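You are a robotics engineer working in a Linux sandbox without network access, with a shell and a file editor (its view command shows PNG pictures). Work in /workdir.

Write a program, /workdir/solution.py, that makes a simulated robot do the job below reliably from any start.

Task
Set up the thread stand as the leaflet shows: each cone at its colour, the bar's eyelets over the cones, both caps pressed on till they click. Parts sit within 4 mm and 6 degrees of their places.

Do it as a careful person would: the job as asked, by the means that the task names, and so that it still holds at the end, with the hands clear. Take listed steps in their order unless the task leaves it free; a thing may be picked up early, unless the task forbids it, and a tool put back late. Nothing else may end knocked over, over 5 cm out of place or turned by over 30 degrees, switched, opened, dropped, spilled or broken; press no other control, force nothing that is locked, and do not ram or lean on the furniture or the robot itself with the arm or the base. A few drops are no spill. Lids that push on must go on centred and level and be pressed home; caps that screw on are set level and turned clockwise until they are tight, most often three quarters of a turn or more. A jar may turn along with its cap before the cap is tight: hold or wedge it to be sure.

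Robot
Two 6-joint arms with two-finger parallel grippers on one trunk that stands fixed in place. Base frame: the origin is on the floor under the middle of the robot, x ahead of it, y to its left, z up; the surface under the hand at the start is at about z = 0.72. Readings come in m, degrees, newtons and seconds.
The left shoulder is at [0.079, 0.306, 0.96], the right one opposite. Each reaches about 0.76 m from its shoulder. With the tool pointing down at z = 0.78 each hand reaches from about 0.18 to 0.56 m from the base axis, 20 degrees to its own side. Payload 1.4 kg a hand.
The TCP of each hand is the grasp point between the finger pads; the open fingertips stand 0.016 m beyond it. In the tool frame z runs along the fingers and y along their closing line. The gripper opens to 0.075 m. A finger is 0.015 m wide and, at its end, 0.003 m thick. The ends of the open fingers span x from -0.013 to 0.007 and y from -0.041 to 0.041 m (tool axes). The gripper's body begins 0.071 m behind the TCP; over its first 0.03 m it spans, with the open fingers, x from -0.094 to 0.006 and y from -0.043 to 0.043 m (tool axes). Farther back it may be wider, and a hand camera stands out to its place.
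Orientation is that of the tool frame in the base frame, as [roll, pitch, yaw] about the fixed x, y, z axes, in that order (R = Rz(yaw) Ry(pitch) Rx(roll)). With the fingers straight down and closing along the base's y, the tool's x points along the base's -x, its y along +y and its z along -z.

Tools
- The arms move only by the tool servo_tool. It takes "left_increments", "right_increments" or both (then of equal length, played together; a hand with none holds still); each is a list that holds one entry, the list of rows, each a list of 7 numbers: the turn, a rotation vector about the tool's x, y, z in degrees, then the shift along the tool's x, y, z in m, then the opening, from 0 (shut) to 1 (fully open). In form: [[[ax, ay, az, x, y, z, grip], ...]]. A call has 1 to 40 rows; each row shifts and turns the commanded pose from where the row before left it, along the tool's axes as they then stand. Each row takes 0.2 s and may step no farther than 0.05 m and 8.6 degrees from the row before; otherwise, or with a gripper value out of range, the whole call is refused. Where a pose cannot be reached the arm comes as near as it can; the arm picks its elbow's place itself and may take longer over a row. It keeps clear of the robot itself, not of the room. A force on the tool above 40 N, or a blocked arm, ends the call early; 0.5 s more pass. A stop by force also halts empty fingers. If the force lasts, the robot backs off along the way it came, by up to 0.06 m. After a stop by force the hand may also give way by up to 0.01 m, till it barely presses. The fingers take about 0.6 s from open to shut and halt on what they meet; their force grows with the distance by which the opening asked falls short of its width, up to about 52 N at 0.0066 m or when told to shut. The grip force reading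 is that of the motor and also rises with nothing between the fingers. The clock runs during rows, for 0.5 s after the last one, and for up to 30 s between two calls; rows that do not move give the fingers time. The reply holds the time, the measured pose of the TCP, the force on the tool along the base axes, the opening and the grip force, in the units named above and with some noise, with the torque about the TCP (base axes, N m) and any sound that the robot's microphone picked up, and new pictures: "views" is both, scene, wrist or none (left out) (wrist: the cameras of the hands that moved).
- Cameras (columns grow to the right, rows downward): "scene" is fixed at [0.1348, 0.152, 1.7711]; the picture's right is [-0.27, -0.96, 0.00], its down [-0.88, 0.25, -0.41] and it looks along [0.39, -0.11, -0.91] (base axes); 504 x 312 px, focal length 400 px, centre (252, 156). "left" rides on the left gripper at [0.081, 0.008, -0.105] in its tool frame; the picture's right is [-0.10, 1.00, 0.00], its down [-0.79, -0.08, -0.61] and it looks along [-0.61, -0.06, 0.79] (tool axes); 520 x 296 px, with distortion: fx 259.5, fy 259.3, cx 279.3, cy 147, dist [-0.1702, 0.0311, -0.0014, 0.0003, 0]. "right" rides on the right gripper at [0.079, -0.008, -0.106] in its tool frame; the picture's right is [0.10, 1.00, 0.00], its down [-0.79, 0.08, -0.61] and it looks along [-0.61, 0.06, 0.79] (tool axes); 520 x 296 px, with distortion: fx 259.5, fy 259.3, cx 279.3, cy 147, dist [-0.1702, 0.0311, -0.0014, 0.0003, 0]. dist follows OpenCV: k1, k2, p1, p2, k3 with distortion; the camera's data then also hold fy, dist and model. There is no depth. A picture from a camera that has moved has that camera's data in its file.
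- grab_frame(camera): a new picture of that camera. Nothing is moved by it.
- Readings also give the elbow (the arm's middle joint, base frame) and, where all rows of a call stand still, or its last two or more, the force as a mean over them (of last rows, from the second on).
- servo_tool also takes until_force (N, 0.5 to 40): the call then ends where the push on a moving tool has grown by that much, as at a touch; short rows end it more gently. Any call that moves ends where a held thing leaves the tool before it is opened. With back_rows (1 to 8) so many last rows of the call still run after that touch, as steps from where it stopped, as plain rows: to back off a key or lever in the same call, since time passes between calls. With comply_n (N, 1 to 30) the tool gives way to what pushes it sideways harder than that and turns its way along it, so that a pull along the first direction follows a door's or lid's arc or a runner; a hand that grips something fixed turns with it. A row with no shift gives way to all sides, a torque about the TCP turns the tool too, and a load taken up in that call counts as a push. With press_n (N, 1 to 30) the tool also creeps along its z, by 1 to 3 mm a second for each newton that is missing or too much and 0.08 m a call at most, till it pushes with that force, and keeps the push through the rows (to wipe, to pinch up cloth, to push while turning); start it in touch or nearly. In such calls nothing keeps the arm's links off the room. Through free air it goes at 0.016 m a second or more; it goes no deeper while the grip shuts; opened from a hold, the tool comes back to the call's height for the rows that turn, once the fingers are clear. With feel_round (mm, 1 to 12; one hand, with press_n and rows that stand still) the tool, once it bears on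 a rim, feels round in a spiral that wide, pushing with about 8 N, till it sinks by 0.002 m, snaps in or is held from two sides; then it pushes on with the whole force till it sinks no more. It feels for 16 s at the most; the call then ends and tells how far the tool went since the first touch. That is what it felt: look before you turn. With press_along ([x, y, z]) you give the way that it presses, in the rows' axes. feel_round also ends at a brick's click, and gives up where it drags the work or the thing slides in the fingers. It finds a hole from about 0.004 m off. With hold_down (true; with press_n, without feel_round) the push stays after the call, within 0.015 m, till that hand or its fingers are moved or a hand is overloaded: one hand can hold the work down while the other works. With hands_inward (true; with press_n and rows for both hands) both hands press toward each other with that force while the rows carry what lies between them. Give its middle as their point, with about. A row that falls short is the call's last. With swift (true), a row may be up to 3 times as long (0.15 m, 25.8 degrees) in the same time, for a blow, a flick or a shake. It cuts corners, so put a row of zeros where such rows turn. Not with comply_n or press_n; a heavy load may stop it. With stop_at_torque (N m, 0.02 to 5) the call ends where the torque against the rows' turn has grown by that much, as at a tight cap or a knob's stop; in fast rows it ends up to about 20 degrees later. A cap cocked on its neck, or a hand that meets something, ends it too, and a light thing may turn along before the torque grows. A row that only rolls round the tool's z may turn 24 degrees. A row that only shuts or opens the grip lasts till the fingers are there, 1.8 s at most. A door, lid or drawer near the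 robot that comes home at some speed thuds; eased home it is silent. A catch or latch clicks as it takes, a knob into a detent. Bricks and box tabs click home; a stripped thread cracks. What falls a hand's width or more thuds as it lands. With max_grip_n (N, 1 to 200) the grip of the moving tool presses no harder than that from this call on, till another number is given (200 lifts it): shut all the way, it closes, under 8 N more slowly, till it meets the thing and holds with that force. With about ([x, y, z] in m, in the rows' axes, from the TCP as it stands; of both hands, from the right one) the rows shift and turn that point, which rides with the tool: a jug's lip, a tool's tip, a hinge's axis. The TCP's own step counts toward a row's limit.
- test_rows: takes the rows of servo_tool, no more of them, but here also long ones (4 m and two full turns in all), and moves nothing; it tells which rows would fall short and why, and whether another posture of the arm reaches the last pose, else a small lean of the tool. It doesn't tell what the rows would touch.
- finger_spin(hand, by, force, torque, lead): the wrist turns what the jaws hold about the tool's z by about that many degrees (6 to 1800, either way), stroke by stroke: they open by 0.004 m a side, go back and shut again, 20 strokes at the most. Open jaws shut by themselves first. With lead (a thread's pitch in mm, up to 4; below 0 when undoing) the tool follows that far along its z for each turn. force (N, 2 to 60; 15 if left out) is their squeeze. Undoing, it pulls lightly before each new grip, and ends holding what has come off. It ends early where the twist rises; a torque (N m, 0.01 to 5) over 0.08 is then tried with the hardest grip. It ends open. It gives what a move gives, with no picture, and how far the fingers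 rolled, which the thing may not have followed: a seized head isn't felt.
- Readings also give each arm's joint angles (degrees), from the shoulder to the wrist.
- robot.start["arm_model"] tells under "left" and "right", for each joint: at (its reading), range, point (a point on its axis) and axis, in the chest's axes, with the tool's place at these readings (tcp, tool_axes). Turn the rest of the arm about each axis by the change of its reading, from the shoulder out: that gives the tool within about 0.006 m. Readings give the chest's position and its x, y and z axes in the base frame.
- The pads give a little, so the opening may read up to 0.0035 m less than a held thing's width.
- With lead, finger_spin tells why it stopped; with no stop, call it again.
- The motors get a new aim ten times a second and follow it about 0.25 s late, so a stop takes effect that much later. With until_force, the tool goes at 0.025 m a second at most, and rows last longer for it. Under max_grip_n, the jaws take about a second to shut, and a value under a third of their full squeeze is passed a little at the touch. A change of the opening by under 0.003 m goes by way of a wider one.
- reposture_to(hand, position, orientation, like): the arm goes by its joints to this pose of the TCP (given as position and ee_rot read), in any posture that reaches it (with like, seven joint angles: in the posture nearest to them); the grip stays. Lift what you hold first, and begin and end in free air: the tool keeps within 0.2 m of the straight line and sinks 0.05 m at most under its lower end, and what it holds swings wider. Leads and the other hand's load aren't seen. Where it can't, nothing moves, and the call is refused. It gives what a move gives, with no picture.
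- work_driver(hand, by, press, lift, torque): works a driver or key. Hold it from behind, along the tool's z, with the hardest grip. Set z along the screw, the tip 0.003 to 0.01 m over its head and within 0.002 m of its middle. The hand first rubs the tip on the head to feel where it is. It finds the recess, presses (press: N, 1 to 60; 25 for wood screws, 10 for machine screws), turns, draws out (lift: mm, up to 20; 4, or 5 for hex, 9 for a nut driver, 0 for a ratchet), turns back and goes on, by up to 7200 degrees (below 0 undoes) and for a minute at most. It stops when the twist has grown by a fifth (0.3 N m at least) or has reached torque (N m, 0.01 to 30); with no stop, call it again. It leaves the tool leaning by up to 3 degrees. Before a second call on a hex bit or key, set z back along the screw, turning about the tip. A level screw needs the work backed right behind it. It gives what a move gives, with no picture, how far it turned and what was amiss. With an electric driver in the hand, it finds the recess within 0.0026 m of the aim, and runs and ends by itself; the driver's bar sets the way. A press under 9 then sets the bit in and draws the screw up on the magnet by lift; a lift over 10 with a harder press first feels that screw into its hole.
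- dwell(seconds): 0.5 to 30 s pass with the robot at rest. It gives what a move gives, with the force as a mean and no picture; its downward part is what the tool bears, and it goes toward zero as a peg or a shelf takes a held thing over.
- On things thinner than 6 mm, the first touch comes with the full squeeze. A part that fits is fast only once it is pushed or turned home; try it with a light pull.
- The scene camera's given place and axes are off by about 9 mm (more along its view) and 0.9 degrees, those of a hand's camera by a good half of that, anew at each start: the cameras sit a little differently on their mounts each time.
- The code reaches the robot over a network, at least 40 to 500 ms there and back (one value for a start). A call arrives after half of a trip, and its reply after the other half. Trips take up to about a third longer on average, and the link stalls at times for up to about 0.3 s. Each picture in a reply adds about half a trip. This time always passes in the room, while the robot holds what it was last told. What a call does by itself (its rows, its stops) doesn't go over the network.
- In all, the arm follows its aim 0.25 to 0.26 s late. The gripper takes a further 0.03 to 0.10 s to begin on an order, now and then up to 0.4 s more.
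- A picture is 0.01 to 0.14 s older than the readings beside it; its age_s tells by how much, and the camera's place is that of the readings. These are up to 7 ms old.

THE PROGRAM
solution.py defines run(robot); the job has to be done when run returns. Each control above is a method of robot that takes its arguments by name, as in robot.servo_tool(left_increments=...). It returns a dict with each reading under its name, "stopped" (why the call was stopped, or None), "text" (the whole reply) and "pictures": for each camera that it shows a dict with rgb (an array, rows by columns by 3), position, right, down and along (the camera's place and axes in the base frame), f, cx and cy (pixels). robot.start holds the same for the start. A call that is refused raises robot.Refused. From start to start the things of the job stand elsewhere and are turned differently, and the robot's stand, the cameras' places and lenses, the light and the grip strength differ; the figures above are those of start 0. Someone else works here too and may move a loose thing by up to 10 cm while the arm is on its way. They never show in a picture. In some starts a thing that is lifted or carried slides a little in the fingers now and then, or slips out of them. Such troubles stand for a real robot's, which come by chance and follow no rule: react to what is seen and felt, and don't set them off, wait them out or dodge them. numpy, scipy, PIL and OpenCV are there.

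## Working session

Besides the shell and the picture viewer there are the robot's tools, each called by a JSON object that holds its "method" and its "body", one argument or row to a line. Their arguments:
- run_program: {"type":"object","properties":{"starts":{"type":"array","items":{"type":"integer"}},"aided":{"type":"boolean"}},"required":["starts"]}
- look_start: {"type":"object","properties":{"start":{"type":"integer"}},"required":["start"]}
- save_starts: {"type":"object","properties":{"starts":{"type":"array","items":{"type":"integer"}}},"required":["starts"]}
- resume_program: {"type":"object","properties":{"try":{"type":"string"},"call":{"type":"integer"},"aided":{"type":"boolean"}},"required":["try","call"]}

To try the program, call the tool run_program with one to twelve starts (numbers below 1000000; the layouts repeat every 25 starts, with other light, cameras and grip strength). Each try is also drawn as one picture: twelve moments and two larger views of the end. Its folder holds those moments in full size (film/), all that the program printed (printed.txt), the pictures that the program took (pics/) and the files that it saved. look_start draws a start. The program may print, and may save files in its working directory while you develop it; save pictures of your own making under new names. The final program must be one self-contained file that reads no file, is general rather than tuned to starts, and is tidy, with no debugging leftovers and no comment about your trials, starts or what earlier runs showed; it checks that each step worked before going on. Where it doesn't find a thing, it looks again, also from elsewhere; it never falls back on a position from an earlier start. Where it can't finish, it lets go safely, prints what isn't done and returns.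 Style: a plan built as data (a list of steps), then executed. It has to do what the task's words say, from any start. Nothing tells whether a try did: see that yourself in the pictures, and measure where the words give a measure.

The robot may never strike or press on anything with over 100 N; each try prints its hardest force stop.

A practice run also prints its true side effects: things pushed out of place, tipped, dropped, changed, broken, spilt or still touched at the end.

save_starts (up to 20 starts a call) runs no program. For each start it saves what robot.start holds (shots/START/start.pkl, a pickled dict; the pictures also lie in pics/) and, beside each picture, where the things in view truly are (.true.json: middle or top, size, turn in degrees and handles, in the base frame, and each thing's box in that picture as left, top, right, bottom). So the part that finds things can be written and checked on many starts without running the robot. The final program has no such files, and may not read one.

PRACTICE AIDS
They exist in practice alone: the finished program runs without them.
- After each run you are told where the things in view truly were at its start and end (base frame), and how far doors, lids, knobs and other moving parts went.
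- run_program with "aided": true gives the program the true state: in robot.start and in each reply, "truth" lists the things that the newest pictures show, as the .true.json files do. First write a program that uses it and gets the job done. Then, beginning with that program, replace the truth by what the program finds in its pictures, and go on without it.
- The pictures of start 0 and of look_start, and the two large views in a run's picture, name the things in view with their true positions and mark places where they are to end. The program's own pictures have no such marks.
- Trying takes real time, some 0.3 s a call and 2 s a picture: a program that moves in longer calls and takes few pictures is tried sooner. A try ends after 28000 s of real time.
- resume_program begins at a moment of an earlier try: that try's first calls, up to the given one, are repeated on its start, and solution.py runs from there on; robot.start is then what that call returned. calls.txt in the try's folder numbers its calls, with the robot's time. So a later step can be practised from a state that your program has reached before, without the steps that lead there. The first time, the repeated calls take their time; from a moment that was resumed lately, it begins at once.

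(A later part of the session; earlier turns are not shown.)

```bash
cd /workdir && ls && wc -l src/*.py
```

```text
__pycache__
ba0.pkl
ba0.py
bases.pkl
build.py
cal1.py
cal2.py
cal3.py
ck.py
dev.py
e1.py
e2.py
e3.py
e4.py
e5.py
e6.py
final_v8.py
final_v9.py
fing.pkl
fing.py
fr.py
harness.py
kin.py
lag.py
lag2.py
lag3.py
leaf0.py
lib.py
lv.py
mv.py
o.txt
ov.py
pics
rl.py
rp.py
runs
sd.py
sheet.py
shfit.py
shots
sm.py
solution.py
src
src_v1
src_v2
src_v3
src_v4
src_v5
src_v6
src_v7
src_v8
src_v9
start0
sub.py
syn.py
syn2.py
t1.py
t10.py
t11.py
t12.py
t13.py
t14.py
t15.py
t16.py
t17.py
t18.py
t19.py
t2.py
t20.py
t21.py
t22.py
t23.py
t24.py
t25.py
t26.py
t27.py
t28.py
t29.py
t3.py
t30.py
t31.py
t32.py
t33.py
t34.py
t4.py
t40.py
t41.py
t42.py
t43.py
t44.py
t45.py
t46.py
t47.py
t48.py
t49.py
t5.py
t50.py
t51.py
t52.py
t6.py
t60.py
t61.py
t62.py
t63.py
t64.py
t65.py
t66.py
t67.py
t7.py
t70.py
t71.py
t72.py
t73.py
t74.py
t8.py
t9.py
tab.py
up.py
v
vis.py
vs.py
x1.py
x2.py
x3.py
x4.py
x5.py
x6.py
x7.py
   173 src/a_geom.py
   335 src/b_shapes.py
   187 src/c_see.py
   229 src/d_belief.py
   417 src/e_scene.py
    75 src/e_zfallen.py
   187 src/f_move.py
   246 src/g_plan.py
   605 src/h_job.py
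  2454 total
```

```bash
cd /workdir && cat src/e_zfallen.py && cat build.py && cat harness.py
```

```text
# ---------------------------------------------------------------- finding a fallen mast

# Bare steel has no colour of its own, and many edges in the room look like a mast's. So a fallen mast is sought
# among the edges that an earlier picture from the same place doesn't have.
Shot = namedtuple('Shot', 'arm q slack data')
Change = namedtuple('Change', 'picture camera earlier_picture earlier_camera')
STATIONS = np.r_[np.linspace(6, 158, 12), 169, 175, 181]  # along the mast, in mm


def change_since(scene, shot, data):
    """Pairs an earlier shot with the arm's new picture, in which the known parts are masked."""
    arm, picture = shot.arm, Picture(data)
    for thing in scene.things:
        if thing.kind in WANTED:
            picture.mask(apply(inverse(arm.camera.pose) @ thing.pose, thing.shape.skin))
    picture.mask_gripper(inverse(arm.camera.local), arm.opening)
    return Change(picture, arm.camera.pose, Picture(shot.data), arm.true_frames(shot.q, shot.slack)[6] @ arm.camera.local)


def flank_edges(picture, poses, blur):
    """For each station of masts at these poses: how strong the weaker of its two edges is, and if both are in sight."""
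    axis = apply(poses, np.outer(STATIONS, UP) * MM)
    aside = unit(np.cross(poses[:, None, :3, Z], axis)) * np.interp(STATIONS, *MAST.T[::-1])[:, None] * MM
    pixels = picture.pixels(np.array([axis + aside, axis - aside]))
    rows, columns, ok = picture.cells(pixels)
    return picture.edge_map(blur)[direction_of(pixels[0] - pixels[1]), rows, columns].min(0), ok.all(0)


def novelty(change, poses):
    """How much of a mast has appeared at each of the poses."""
    now, shown = flank_edges(change.picture, inverse(change.camera) @ poses, 3)
    before, _ = flank_edges(change.earlier_picture, inverse(change.earlier_camera) @ poses, 5)
    return ((now - before - 0.1) * shown).sum(1)


def masts_along(eye, rays, dice):
    """Poses of masts that run along the edge between two rays, with their lower end on the table or the plate."""
    ray, across = unit(rays.sum(0)), unit(np.cross(*rays))
    slope, along, aside, level = dice.uniform((-1.3, 0.01, -0.007, 0), (1.3, 0.165, 0.007, 0.02), (800, 4)).T[..., None]
    axis = np.cos(slope) * unit(rays[1] - rays[0]) + np.sin(slope) * ray
    height = TABLE + level + along * axis[:, Z:] - MAST_TOP * MM * np.minimum(axis[:, Z:], 0)
    poses = shift(eye + (height - eye[Z]) / ray[Z] * ray + aside * across - along * axis)
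    poses[:, :3, :3] = np.stack(np.broadcast_arrays(across, np.cross(axis, across), axis), 2)
    return poses


def can_rest(scene, poses):
    """Which of the poses of a mast are over the table, inside nothing, and not on its pin."""
    axes = apply(poses, np.outer(STATIONS[::2], UP) * MM)
    middles = apply(inverse(scene.base.pose), axes.mean(1))[:, :2]
    return ((scene.distance(axes, within=0.01).min(1) > 2 * MM) & (axes[..., Z].min(1) > TABLE) & (lean(poses) < 125 * DEG)
            & ((TABLE_TOP[0] < middles) & (middles < TABLE_TOP[1])).all(1))


def fallen_mast(scene, changes):
    """The pose of the mast that has appeared in the pictures, or None."""
    dice, poses, middle = np.random.default_rng(3), np.zeros((0, 4, 4)), shift(SHAPES['mast'].middle)
    for change in changes:
        edges = change.picture.straight_edges() @ change.camera[:3, :3].T
        edges = edges[edges[..., Z].mean(1) < -0.2]
        guesses = np.reshape([masts_along(place_of(change.camera), rays, dice) for rays in (*edges, *edges[:, ::-1])],
                             (-1, 4, 4))
        poses = np.r_[poses, guesses[np.argsort(-novelty(change, guesses))[:3000]]]
    for size in (3, 2, 1, 0.5, 0):
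        poses = poses[can_rest(scene, poses)]
        if not len(poses):
            return None
        scores = sum(novelty(change, poses) for change in changes)
        steps = dice.multivariate_normal(np.zeros(6), spread(np.array([1, 1, 3]), np.array([1, 1, 0])), 40) * size
        best, poses = poses[scores.argmax()], poses[np.argsort(-scores)[:100], None] @ middle
        poses = (poses @ from_twist(np.r_[np.zeros((1, 6)), steps]) @ inverse(middle)).reshape(-1, 4, 4)
    scene.note('fallen', best, scores.max(), [novelty(change, best[None])[0] for change in changes])
    return best if scores.max() > 3 else None
# build.py [final] | [RUN CALL] [extra.py]
import glob,sys,re,ast,collections
s=''.join(open(f).read() for f in sorted(glob.glob('/workdir/src/[a-y]_*.py')))
a=sys.argv[1:]; extra=''.join(open(x).read() for x in a if x.endswith('.py')); a=[x for x in a if not x.endswith('.py')]
if a!=['final']: s+=open('/workdir/harness.py').read()+'RESUME=%r\n'%('auto' if a==['auto'] else (a[0],int(a[1])) if a else None,)+extra
else:
    s=re.sub(r'    def (say|checkpoint|note)\(self.*\):\n        pass\n\n','',s)
    s=re.sub(r'^ *(self\.(say|checkpoint|note)\(.*|before = (thing|arm.held)\.local)\n','',s,flags=re.M)
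    s=re.sub(r'UNITS = .*\n\n\n','',s)
    names=collections.Counter(re.findall(r'[A-Za-z_]\w*',s))
    print('used once:',[n for x in ast.walk(ast.parse(s)) for n in ([x.name] if isinstance(x,(ast.FunctionDef,ast.ClassDef)) else [x.id] if isinstance(x,ast.Name) and isinstance(x.ctx,ast.Store) else [x.attr] if isinstance(x,ast.Attribute) and isinstance(x.ctx,ast.Store) else []) if names[n]<2])
    for f in ast.walk(ast.parse(s)):
        if isinstance(f,ast.FunctionDef):
            st={x.id for x in ast.walk(f) if isinstance(x,ast.Name) and isinstance(x.ctx,ast.Store)}|{x.arg for x in f.args.args}
            un=st-{x.id for x in ast.walk(f) if isinstance(x,ast.Name) and isinstance(x.ctx,ast.Load)}-{'_','self'}
            if un: print('unused in',f.name,un)
    print('long:',[(i+1,len(l)) for i,l in enumerate(s.split('\n')) if len(l)>120])
open('/workdir/solution.py','w').write(s); compile(s,'s','exec')

# ======== development harness (not part of the final program)
import pickle, os, sys, time, traceback, glob
np.set_printoptions(suppress=True, linewidth=170, precision=2)
class _Log:
    def __init__(s, robot): s.r = robot; s.start = robot.start; s.Refused = robot.Refused; s.log = [('start', {}, robot.start)]
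    def __getattr__(s, n):
        f = getattr(s.r, n)
        def g(**k):
            try: r = f(**k)
            except s.Refused as e: _say(None, 'REFUSED', n, e); raise
            s.log.append((n, k, r))
            if r.get('stopped'): _say(None, 'STOPPED', r['stopped'])
            for l in r['text'].split('\n'):
                if any(w in l.lower() for w in ('sound', 'click', 'thud', 'heard', 'fell short', 'microphone')): _say(None, 'TEXT', l)
            return r
        return g
class _P(pickle.Pickler):
    def persistent_id(s, o):
        if isinstance(o, _Log): return 'robot'
        if isinstance(o, type) and o.__name__ in globals() and globals()[o.__name__] is o: return 'class ' + o.__name__
class _OldGrip:
    def __new__(c, *a): return Grip(*(a[:7] + a[8:] if len(a) == 9 else a))
class _U(pickle.Unpickler):
    def persistent_load(s, i): return _G['robot'] if i == 'robot' else _OldGrip if i == 'class Grip' else globals()[i[6:]]
_G = dict(base=0, views=[], notes=[])
def _n(): return _G['base'] + len(_G['robot'].log) - 1
def _say(self, *w): print(_n(), *w, file=_G['out'], flush=True)
def _checkpoint(self):
    os.makedirs('ck', exist_ok=True); r = self.mover.reply; self.mover.reply = {k: v for k, v in r.items() if k != 'pictures'}
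    with open('ck/%d.pkl' % _n(), 'wb') as f: _P(f).dump(self)
    _say(None, 'CHECKPOINT t=%.0f real=%.0f' % (r['time'], time.time() - _G['t0']))
_see = Scene.see
def _see2(self, arm, data, *a, **k):
    _G['notes'] = []; v = _see(self, arm, data, *a, **k)
    _G['views'].append(dict(n=_n(), side=arm.side, data=data, camera=arm.camera.pose.copy(), mount=arm.camera.local.copy(), opening=arm.opening, notes=_G['notes'],
        things=[(t.kind, t.pose.copy(), v.get(t), isinstance(t.parent, Arm), t.seat is not None) for t in self.things]))
    bad = [n for n in _G['notes'] if n[3] >= 0 and n[5] in [id(t) for t, x in v.items() if x is False]]
    if bad: _say(None, '   misses', [n[:5] for n in bad])
    return v
Scene.see = _see2; Job.say = _say; Job.checkpoint = _checkpoint
Scene.note = lambda s, t, f, b, sh: _G['notes'].append((t.kind, round(float(f.score), 2), f.count, round(float(b), 1), round(sh, 2), id(t)))
def _patch(job):
    S = job.scene; job.watch = None
    for t in [t for t in S.things if t.kind == 'trunk']: S.remove(t)
    if not hasattr(S, 'leaflet'):
        S.leaflet = [t for t in S.things if t.kind == 'leaflet'][0]; S.leaflet_votes = -100 * np.abs(place_of(LEAFLET_PLACES)[:, Y]); S.leaflet.local = LEAFLET_PLACES[50]
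    for a in job.scene.arms:
        if not hasattr(a, 'rest'): a.rest = a.true_frames(REST * (np.sign(a.root[1, 3]), 1, 1, 1, 1, 1))
def _which(start):
    number = os.getcwd().split('start')[-1].split('_')[0]
    for f in sorted(glob.glob('/workdir/runs/*_start%s/out.txt' % number))[::-1]:
        run = f.split('/')[-2]
        if run < '031': continue
        for l in open(f):
            w = l.split()
            if len(w) > 2 and w[1] == 'CHECKPOINT' and abs(float(w[2][2:]) - start['time']) < 3:
                r = _U(open('/workdir/runs/%s/ck/%s.pkl' % (run, w[0]), 'rb')).load().mover.reply
                if all(np.abs(np.subtract(r[k], start[k])).max() < 0.3 for k in ('left_joint angles', 'right_joint angles')):
                    print('resumed', run, w[0], r['time'], start['time']); return run, int(w[0])
    assert start['time'] < 1, 'no checkpoint'
def run(robot):
    global RESUME
    robot = _G['robot'] = _Log(robot); _G['out'] = open('out.txt', 'w'); _G['t0'] = time.time()
    try:
        if RESUME == 'auto': RESUME = _which(robot.start)
        if RESUME:
            _G['base'] = RESUME[1]; job = _U(open('/workdir/runs/%s/ck/%d.pkl' % RESUME, 'rb')).load()
            _patch(job)
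        else: job = Job(robot)
        job.work()
    except BaseException as e:
        traceback.print_exc(file=_G['out']); print('ENDED BY', repr(e)[:200])
    finally:
        pickle.dump([(n, k, {a: b for a, b in r.items() if a != 'pictures' or i == 0}) for i, (n, k, r) in enumerate(robot.log)], open('log.pkl', 'wb'))
        pickle.dump(_G['views'], open('views.pkl', 'wb')); _say(None, 'END real=%.0f' % (time.time() - _G['t0'])); _G['out'].close()
```

```bash
cd /workdir && cat src/a_geom.py src/b_shapes.py
```

```text
"""Sets up the thread stand with two arms, by eye and by touch.

One Kalman filter holds the places of all things and the errors of both arms; it is fed by
fitting the outlines of the things to the hand cameras' pictures. The plan is a list of steps,
each of which brings one part to its seat and looks whether it sits there.
"""
import contextlib
import functools
import itertools
from collections import Counter, namedtuple

import cv2
import numpy as np
from scipy.spatial.transform import Rotation

MM = 1e-3
DEG = np.pi / 180
TABLE = 0.72
X, Y, Z = 0, 1, 2
UP = np.array([0.0, 0.0, 1.0])
norm = np.linalg.norm


# ---------------------------------------------------------------- poses (4 x 4, also in stacks)

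def shift(p):
    p = np.asarray(p, float)
    pose = np.tile(np.eye(4), p.shape[:-1] + (1, 1))
    pose[..., :3, 3] = p
    return pose


def turn(axis, angle):
    angle = np.asarray(angle, float)
    pose = np.tile(np.eye(4), angle.shape + (1, 1))
    i, j = (axis + 1) % 3, (axis + 2) % 3
    pose[..., i, i] = pose[..., j, j] = np.cos(angle)
    pose[..., j, i] = np.sin(angle)
    pose[..., i, j] = -np.sin(angle)
    return pose


def from_twist(step):
    """The pose for a shift and a rotation vector."""
    step = np.asarray(step, float)
    pose = shift(step[..., :3])
    pose[..., :3, :3] = Rotation.from_rotvec(step[..., 3:]).as_matrix()
    return pose


def to_twist(pose):
    return np.r_[pose[:3, 3], Rotation.from_matrix(pose[:3, :3]).as_rotvec()]


def inverse(pose):
    out = pose.copy()
    out[..., :3, :3] = np.swapaxes(pose[..., :3, :3], -1, -2)
    out[..., :3, 3:] = -out[..., :3, :3] @ pose[..., :3, 3:]
    return out


def apply(pose, points):
    points = np.asarray(points, float)
    if points.ndim == 1:
        return pose[..., :3, :3] @ points + pose[..., :3, 3]
    return points @ np.swapaxes(pose[..., :3, :3], -1, -2) + pose[..., None, :3, 3]


def adjoint(pose):
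    """Carries a small twist from the pose's own axes to those of its parent."""
    out = np.zeros((6, 6))
    out[:3, :3] = out[3:, 3:] = pose[:3, :3]
    out[:3, 3:] = np.cross(pose[:3, 3], pose[:3, :3].T).T
    return out


def spread(mm, degrees):
    """The covariance of a pose with these standard deviations along and about its axes."""
    return np.diag(np.r_[np.ones(3) * mm * MM, np.ones(3) * degrees * DEG] ** 2)


def place_of(pose):
    return pose[..., :3, 3]


def heading(pose):
    return np.arctan2(pose[..., 1, 0], pose[..., 0, 0])


def unit(vector):
    return vector / (norm(vector, axis=-1, keepdims=True) + 1e-12)


def bearing(vector):
    return np.arctan2(vector[..., 1], vector[..., 0])


def wrapped(angle):
    return (angle + np.pi) % (2 * np.pi) - np.pi


def lean(pose):
    return np.arccos(np.clip(pose[..., 2, 2], -1, 1))


def lies(pose):
    return np.abs(pose[..., 2, 2]) < 0.7


def raised(pose, height):
    return shift(np.multiply.outer(height, UP)) @ pose


def circle(middle, radius):
    angles = np.arange(8) * np.pi / 4
    return middle + radius * np.c_[np.cos(angles), np.sin(angles), 0 * angles]


def pointing(azimuth, tilt):
    """Fingers down, then leant by tilt toward the azimuth."""
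    return turn(Z, azimuth) @ turn(Y, np.pi - np.asarray(tilt))


# ---------------------------------------------------------------- the arm's kinematics

AXES = (Z, Y, Y, Y, X, Z)
LINKS = shift([(0, 0, 0), (0.02, 0, 0), (0, 0, 0.264), (0, 0, 0.2522), (0, 0, 0.074), (0, 0, 0)])
FLANGE = shift((0.044, 0, 0.16635))
LIMITS = np.array([(-130, -80, 14, -68, -80, -112), (130, 110, 152, 96, 80, 112)]) * DEG


def forward(q):
    """The frames of the six joints and of the tool, from the arm's root."""
    frames, pose = [], np.eye(4)
    for i, axis in enumerate(AXES):
        pose = pose @ LINKS[i] @ turn(axis, q[..., i])
        frames.append(pose)
    return np.stack(frames + [pose @ FLANGE], -3)


def backward(tool):
    """Joint angles for a tool pose given from the arm's root; a stretched elbow if too far."""
    wrist = place_of(tool @ inverse(FLANGE))
    yaw = bearing(wrist)
    rest = turn(Z, -yaw) @ tool
    pitch = np.arctan2(rest[..., 0, 2], rest[..., 2, 2])
    upper, fore, hand = LINKS[2:5, 2, 3]
    out = np.hypot(wrist[..., 0], wrist[..., 1]) - LINKS[1, 0, 3] - hand * np.sin(pitch)
    up = wrist[..., 2] - hand * np.cos(pitch)
    elbow = np.arccos(np.clip((out ** 2 + up ** 2 - upper ** 2 - fore ** 2) / (2 * upper * fore), -1, 1))
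    shoulder = np.arctan2(out, up) - np.arctan2(fore * np.sin(elbow), upper + fore * np.cos(elbow))
    return np.stack([yaw, shoulder, elbow, wrapped(pitch - shoulder - elbow),
                     -np.arcsin(np.clip(rest[..., 1, 2], -1, 1)),
                     np.arctan2(rest[..., 1, 0], rest[..., 1, 1])], -1)


def jacobian(frames):
    """The tool's twist, in its own axes, for each joint's turn."""
    local = inverse(frames[6]) @ frames[:6]
    axes = local[np.arange(6), :3, AXES]
    return np.r_[np.cross(place_of(local), axes).T, axes.T]


def weight_torques(frames):
    """About what each joint bears of the arm's own weight, in N m."""
    p = place_of(frames)
    middles = np.stack([(p[..., 1, :] + p[..., 2, :]) / 2, (p[..., 2, :] + p[..., 3, :]) / 2,
                        p[..., 4, :], apply(frames[..., 6, :, :], (-0.03, 0, -0.1))], -2)
    weights = 9.81 * np.array([1.3, 1.0, 0.6, 0.7]) * (np.array([1, 2, 3, 5]) >= np.arange(6)[:, None])
    levers = weights @ middles - weights.sum(1)[:, None] * p[..., :6, :]
    axes = np.stack([frames[..., i, :3, axis] for i, axis in enumerate(AXES)], -2)
    return (np.cross(UP, levers) * axes).sum(-1)


# ---------------------------------------------------------------- shapes (built in mm, kept in m)

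class Shape:
    """A solid made of boxes and turned bodies, with the edges that a camera sees of it, running anticlockwise."""

    def __init__(self):
        self.points, self.tangents, self.faces, self.sharp = [], [], [], []
        self.boxes, self.frusta, self.flanks = [], [], []
        self.probes = []

    def edge(self, points, tangents, faces=np.zeros((2, 3)), sharp=True):
        """Edge points between two faces; one that isn't sharp shows only on the silhouette."""
        count = len(points)
        self.points += list(np.asarray(points) * MM)
        self.tangents += list(np.broadcast_to(tangents, (count, 3)))
        self.faces += list(np.broadcast_to(faces, (count, 2, 3)))
        self.sharp += [sharp] * count

    def line(self, a, b, count, **looks):
        a, b = np.array(a, float), np.array(b, float)
        self.edge(a + np.outer((np.arange(count) + 0.5) / count, b - a), (b - a) / norm(b - a), **looks)

    def rectangle(self, x0, x1, y0, y1, z, counts):
        corners = [(x0, y0, z), (x1, y0, z), (x1, y1, z), (x0, y1, z)]
        for i in range(4):
            self.line(corners[i - 1], corners[i], counts[(i + 1) % 2])

    def box(self, low, high):
        self.boxes.append((np.array(low) * MM, np.array(high) * MM))

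    def ring(self, middle, radius, count, slopes=((0, 0), (0, 0)), sharp=True):
        angle = (np.arange(count) + 0.5) * 2 * np.pi / count
        out = np.c_[np.cos(angle), np.sin(angle), 0 * angle]
        faces = np.stack([out * dz - UP * dr for dr, dz in slopes], 1)
        self.edge(np.array(middle) + radius * out, np.cross(UP, out), faces, sharp)

    def rod(self, a, b, radius_a, radius_b, count=0):
        """A frustum, with so many points on each of its two flanks."""
        frustum = np.r_[a, b, radius_a, radius_b] * MM
        self.frusta.append(frustum)
        self.flanks += [np.r_[frustum, (i + 0.5) / count] for i in range(count)]

    def lathe(self, x, y, profile, pitch, sharp=(), bare=()):
        """An upright turned body; its profile runs upward, and its points lie pitch apart."""
        steps = np.diff(np.r_[[(0, profile[0][1])], profile, [(0, profile[-1][1])]], axis=0)
        for i, (radius, z) in enumerate(profile):
            if i not in bare:
                self.ring((x, y, z), radius, max(6, round(2 * np.pi * radius / pitch)), steps[i:i + 2], i in sharp)
        for (r0, z0), (r1, z1) in zip(profile, profile[1:]):
            if z1 > z0:
                self.rod((x, y, z0), (x, y, z1), r0, r1, round((z1 - z0) / pitch))

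    def paint(self, colour, points):
        """Points that show this colour from any side."""
        self.probes.append((colour, np.array(points) * MM))

    def done(self):
        self.points, self.tangents = np.reshape(self.points, (-1, 3)), np.reshape(self.tangents, (-1, 3))
        self.faces, self.sharp = np.reshape(self.faces, (-1, 2, 3)), np.array(self.sharp, bool)
        self.frusta, self.flanks = np.reshape(self.frusta, (-1, 8)), np.reshape(self.flanks, (-1, 9))
        self.boxes = np.reshape(self.boxes, (-1, 2, 3))
        self.skin = np.concatenate([self.points] + [self.grazing(np.array(eye))[0]
                                                    for eye in ((9.0, 0.1, 1), (0.1, 9.0, 1))])
        self.hull = np.r_[np.zeros((1, 3)), self.skin[::max(1, len(self.skin) // 70)]]
        corners = np.r_[self.skin, self.boxes.reshape(-1, 3), self.frusta[:, :6].reshape(-1, 3)]
        self.low, self.high = corners.min(0), corners.max(0)
        self.middle = (self.low + self.high) / 2
        self.size = norm(corners - self.middle, axis=1).max()
        return self

    def grazing(self, eye):
        """Where the sight lines from eye touch the flanks of the turned bodies."""
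        a, b, ra, rb, share = np.split(self.flanks, [3, 6, 7, 8], 1)
        length = norm(b - a, axis=1, keepdims=True)
        axis = (b - a) / length
        height = ((eye - a) * axis).sum(1, keepdims=True)
        toward = eye - a - height * axis
        distance = norm(toward, axis=1, keepdims=True) + 1e-9
        cosine = (ra + (rb - ra) * height / length) / distance
        ok = np.tile(np.abs(cosine[:, 0]) < 0.95, 2)
        side = np.sqrt(np.maximum(1 - cosine ** 2, 0)) * np.cross(axis, toward)
        out = np.stack([cosine * toward + side, cosine * toward - side]) / distance
        along = b - a + (rb - ra) * out
        return (a + ra * out + share * along).reshape(-1, 3)[ok], (along / length * [[[1]], [[-1]]]).reshape(-1, 3)[ok]

    def edges(self, eye):
        """The edge points that are seen from eye, and their tangents."""
        facing = np.einsum('nfk,nk->nf', self.faces, eye - self.points) >= 0
        shown = (facing.sum(1) == 1) | (facing.all(1) & self.sharp)
        points, tangents = self.grazing(eye)
        points, tangents = np.r_[self.points[shown], points], np.r_[self.tangents[shown], tangents]
        free = ~self.hides(eye, points, -0.3 * MM)
        return points[free], tangents[free]

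    def cylindrical(self, points):
        """For each frustum: the points' heights along it and offsets from its axis, and its length."""
        a, b = self.frusta[:, None, :3], self.frusta[:, None, 3:6]
        length = norm(b - a, axis=2)
        axis = (b - a) / length[..., None]
        height = ((points - a) * axis).sum(2)
        return height, points - a - height[..., None] * axis, length

    def hides(self, eye, points, margin):
        """Which of the points lie behind the solid, grown by margin."""
        hidden = np.zeros(len(points), bool)
        sight = eye - points + 1e-12
        for low, high in self.boxes:
            a, b = (low - margin - points) / sight, (high + margin - points) / sight
            hidden |= np.minimum(a, b).max(1, initial=0) < np.maximum(a, b).min(1, initial=1)
        height, offset, length = self.cylindrical(points)
        eye_height, eye_offset, _ = self.cylindrical(eye[None])
        climb, drift = eye_height - height + 1e-12, eye_offset - offset
        a, b = (-margin - height) / climb, (length + margin - height) / climb
        first, last = np.maximum(np.minimum(a, b), 0), np.minimum(np.maximum(a, b), 1)
        taper = (self.frusta[:, 7:8] - self.frusta[:, 6:7]) / length
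        radius, growth = self.frusta[:, 6:7] + margin + taper * height, taper * climb
        square = (drift ** 2).sum(2) - growth ** 2
        linear = (offset * drift).sum(2) - radius * growth
        constant = (offset ** 2).sum(2) - radius ** 2
        nearest = np.clip(-linear / np.maximum(square, 1e-12), first, last)
        least = np.min([(square * t + 2 * linear) * t + constant for t in (first, last, nearest)], 0)
        return hidden | ((first < last) & (least < 0)).any(0)

    def distance(self, points):
        """How far the points lie outside the solid."""
        height, offset, length = self.cylindrical(points)
        radius = self.frusta[:, 6:7] + (self.frusta[:, 7:8] - self.frusta[:, 6:7]) * np.clip(height / length, 0, 1)
        radial, axial = norm(offset, axis=2) - radius, np.abs(height - length / 2) - length / 2
        gaps = [np.stack([radial, axial, radial * 0 - 1], -1)]
        gaps += [np.maximum(low - points, points - high)[None] for low, high in self.boxes]
        gaps = np.concatenate(gaps)
        return (norm(np.maximum(gaps, 0), axis=2) + np.minimum(gaps.max(2), 0)).min(0)


SPINDLES = (112.5, 37.5, -37.5, -112.5)
SOCKETS = (75.0, -75.0)
SOCKET_X, LABEL_X = 55.7, -34.8
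PLATE, PAD, SOCKET_TOP, SPINDLE_TOP = 14.0, 8.0, 46.8, 81.6
SHOULDER, MAST_TOP, BAR = 164.6, 185.6, 11.8
THREADS = ('blue', 'brown', 'white', 'red')


def base_shape():
    shape = Shape()
    shape.box((-42.2, -149.7, 0), (71, 149.7, PLATE - 0.6))
    shape.rectangle(-42.2, 71, -149.7, 149.7, PLATE - 0.6, (20, 50))
    for y in SPINDLES:
        shape.rectangle(LABEL_X - 4.4, LABEL_X + 4.4, y - 17.9, y + 17.9, PLATE + 0.1, (3, 10))
        shape.lathe(0, y, [(4, PLATE), (4, 78.3), (1.7, SPINDLE_TOP)], 5, bare=(0, 1))
    for y in SOCKETS:
        shape.lathe(SOCKET_X, y, [(12.4, PLATE), (12.4, SOCKET_TOP)], 4, sharp=(1,))
        shape.ring((SOCKET_X, y, SOCKET_TOP), 6.85, 14)
    shape.paint('plate', [(x, y, PLATE) for x in (-30, -10, 20) for y in (-140, -75, 0, 75, 140)])
    shape.paint('vivid', [(LABEL_X, y + dy, PLATE) for y in SPINDLES for dy in (-10, 0, 10)])
    return shape.done()


def pad_shape():
    shape = Shape()
    shape.lathe(0, 0, [(25.8, 0.1), (25.8, 7.4)], 2.5)
    shape.ring((0, 0, 7.4), 5.6, 10)
    shape.paint('black', [(17 * np.cos(a), 17 * np.sin(a), 4) for a in np.arange(8) * np.pi / 4])
    return shape.done()


def holder_shape():
    shape = Shape()
    shape.lathe(0, 0, [(13.45, 0), (12.8, 21.6), (9.8, 29.9)], 2, sharp=(2,))
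    shape.ring((0, 0, 29.9), 4.3, 12)
    shape.paint('yellow', [(x, y, 12) for x in (-5, 5) for y in (-5, 5)] + [(0, 0, 6), (0, 0, 18)])
    return shape.done()


def cone_shape(colour):
    shape = Shape()
    shape.lathe(0, 0, [(18.3, 0), (25.4, 10.8), (18, 80.6), (14.7, 84.4), (9.6, 84.4), (8.95, 93.8)], 3.5, sharp=(4, 5))
    shape.ring((0, 0, 93.8), 5.8, 14)
    shape.paint(colour, [(x, y, z) for x in (-8, 8) for y in (-8, 8) for z in (16, 36, 56)])
    return shape.done()


MAST = np.array([(6.85, 0), (6.85, SHOULDER), (3.4, SHOULDER), (3.4, 183), (1.4, MAST_TOP)])
END_FOR_END = shift(MAST_TOP * MM * UP) @ turn(X, np.pi)
RACK_SEATS = [(0, 36, 4), (0, -36, 4)]


def rack_shape(masts):
    """The wooden block that the masts stand in."""
    shape = Shape()
    shape.box((-30, -65, 0), (30, 65, 36))
    shape.rectangle(-30, 30, -65, 65, 36, (8, 24))
    for a in (-1, 1):
        shape.line((30 * a, -65 * a, 0), (30 * a, 65 * a, 0), 24, faces=[(a, 0, 0), -UP], sharp=False)
        for b in (-1, 1):
            shape.line((30 * a, 65 * b, 0), (30 * a, 65 * b, 36), 7, faces=[(a, 0, 0), (0, b, 0)])
    shape.paint('wood', [(x, y, 22) for x in (-14, 14) for y in (-50, -15, 15, 50)])
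    for x, y, z in RACK_SEATS[:masts]:
        shape.lathe(x, y, MAST + (0, z), 4, bare=(2, 3))
    return shape.done()


def mast_shape():
    shape = Shape()
    shape.lathe(0, 0, MAST, 3, bare=(2, 3))
    shape.paint('steel', [(0, 0, z) for z in range(60, 161, 20)])
    return shape.done()


def bar_shape():
    shape = Shape()
    shape.box((-11, -125, 0), (11, 125, 11.6))
    shape.rectangle(-11, 11, -125, 125, 11.6, (5, 40))
    for a in (-1, 1):
        shape.line((11 * a, -125 * a, 0), (11 * a, 125 * a, 0), 30, faces=[(a, 0, 0), -UP], sharp=False)
    for y in SOCKETS:
        shape.ring((0, y, 11.6), 4.05, 14)
    for y in SPINDLES:
        shape.rod((-12, y, 6.2), (-48, y, 6.2), 1.1, 1.1, 7)
        shape.lathe(-56, y, [(5.9, 5.85), (5.9, 6.55)], 4)
    shape.paint('white', [(0, y, 8) for y in (-118, -95, -50, -25, 0, 25, 50, 95, 118)])
    return shape.done()


def cap_shape():
    shape = Shape()
    shape.lathe(0, 0, [(9.6, 0), (9.7, 11), (8.6, 14.3), (5.5, 16)], 1.6)
    shape.paint('black', [(x, y, 8) for x in (-3, 3) for y in (-3, 3)])
    return shape.done()


def leaflet_shape():
    """The leaning card, and the space under it that no hand gets into."""
    shape = Shape()
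    shape.box((0, -211, -8), (305, 211, 0))
    shape.box((0, -150, -260), (305, 150, 0))
    for y in (-210, 210):
        shape.line((15, y, 0), (285, y, 0), 34)
    return shape.done()


def boxes_shape(*boxes):
    shape = Shape()
    for low, high in boxes:
        shape.box(low, high)
    return shape.done()


def resting(shape, pitch):
    """The shape's pose on a level surface, pitched by so many degrees, with its middle over the origin."""
    pose = turn(Y, pitch * DEG) @ shift(-shape.middle[2] * UP)
    return raised(pose, -apply(pose, shape.skin)[:, 2].min())


CONES = tuple(colour + ' cone' for colour in THREADS)
RACKS = ('rack', 'rack with one mast', 'rack with two masts')
OBLONG = ('bar', *RACKS)
SHAPES = {
    'base': base_shape(), 'pad': pad_shape(), 'holder': holder_shape(), 'mast': mast_shape(),
    'bar': bar_shape(), 'cap': cap_shape(),
    **{cone: cone_shape(colour) for cone, colour in zip(CONES, THREADS)},
    **{rack: rack_shape(masts) for masts, rack in enumerate(RACKS)},
    'leaflet': leaflet_shape(),
    'walls': boxes_shape(((-600, -700, -100), (400, -502, 600)), ((288, -700, -100), (400, 700, 600)),
                         ((-250, 490, -100), (400, 700, 350))),
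}
PITCHES = {'holder': (0, 91.7, 180), 'mast': (0, 90), 'cap': (0, 90, 180), **dict.fromkeys(CONES, (0, 96))}
STANCES = {kind: [resting(shape, pitch) for pitch in PITCHES.get(kind, (0,))]
           for kind, shape in SHAPES.items() if len(shape.skin)}
SLANTS = {kind: [resting(SHAPES[kind], pitch) for pitch in pitches]
          for kind, pitches in {'pad': (25, 60), 'holder': (30, 60, 120, 150), 'cap': (45, 135),
                                **dict.fromkeys(CONES, (35, 70, 120))}.items()}
LEAFLET_PLACES = shift([(0.089, y * MM, 0) for y in range(-50, 51)]) @ turn(Y, -60 * DEG)
TABLE_TOP = np.array([(-0.195, -0.502), (0.288, 0.41)])
PLATE_AREA = np.array([(-0.057, -0.165), (0.092, 0.165)])

# Brightness and hues against the table's: the middle and the half width.
COLOURS = {
    'plate': ((0.05, -0.15, -0.32), (0.3, 0.05, 0.08)),
    'black': ((-1.15, -0.15, -0.32), (0.35, 0.08, 0.12)),
    'yellow': ((-0.4, 0.06, 1.15), (0.5, 0.12, 0.5)),
    'blue': ((-0.5, -0.46, -0.9), (0.45, 0.16, 0.28)),
    'brown': ((-0.85, 0.16, 0.04), (0.4, 0.11, 0.17)),
    'white': ((0.2, -0.11, -0.24), (0.4, 0.05, 0.09)),
    'red': ((-0.7, 0.95, 0.15), (0.45, 0.35, 0.2)),
    'wood': ((-0.08, 0.08, 0.11), (0.42, 0.07, 0.1)),
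    'steel': ((0.0, -0.06, -0.17), (0.4, 0.09, 0.18)),
}

# One finger's corners in the tool frame, y counted from its pad.
FINGER = np.array([(-54.9, 2.7, -40.7), (-17.85, 0.15, 0.75), (-4.5, 0.1, 15.7), (6.2, 0, 15.6),
                   (6.75, 2.7, 15.9), (6.9, 7.45, -11.6), (7.15, 23.2, -49.8)])
FINGER_ROOT = np.array([(7.5, 24, -60), (0, 28, -75), (-90, 20, -75), (-90, 4, -70)])
PALM = np.array([(7, -50, -56), (7, 50, -56), (7, 70, -100), (7, -70, -100)])


def both_fingers(corners, opening):
    return [(corners + (0, opening / 2 / MM, 0)) * (1, side, 1) for side in (1, -1)]


def fingers_shape(opening):
    shape = Shape()
    for corners, way in zip(both_fingers(FINGER, opening), (1, -1)):
        for a, b, count in zip(corners, corners[1:], (10, 8, 4, 2, 10, 14)):
            shape.line(*[a + 0.06 * (b - a), b - 0.06 * (b - a)][::way], count)
    return shape.done()


def beads(path, radius):
    return [(*p, radius) for a, b in zip(path, path[1:]) for p in np.linspace(a, b, int(norm(b - a) / 11) + 2)]


@functools.cache
def hand_balls(opening):
    """Balls (x, y, z, radius) that fill the gripper and its camera, in the tool frame."""
    balls = []
    for corners in both_fingers(np.r_[FINGER, FINGER_ROOT], opening):
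        for path in ((2, 1, 0, 10), (3, 4, 5, 6, 7, 8), (2, 5), (1, 6), (3, 1)):
            balls += beads(corners[list(path)], 0)
    balls += beads(np.array([(-93, 42, -72), (5, 42, -72), (5, -42, -72), (-93, -42, -72)]), 1)
    balls += [(x, y, -85, 14) for x in (-80, -56, -32, -8) for y in (-32, 0, 32)]
    balls += [(-44, 0, -125, 38), (-44, 0, -166, 42), (80, 0, -106, 19), (50, 0, -112, 8), (20, 0, -118, 8)]
    return np.unique(np.round(balls, 1), axis=0) * MM


COARSE_HAND = np.array([(0, 0, -10, 42), (-40, 0, -70, 65), (-44, 0, -150, 50), (80, 0, -106, 25)]) * MM


@functools.cache
def hand_shape(opening):
    """The gripper as it hides things from the other hand's camera."""
    half = opening / 2 / MM
    return boxes_shape(((-18, -half - 8, -12), (7, half + 8, 16)), ((-55, -half - 20, -42), (7, half + 20, -12)),
                       ((-94, -half - 28, -200), (7, half + 28, -42)), ((7, -20, -125), (98, 20, -88)))
```

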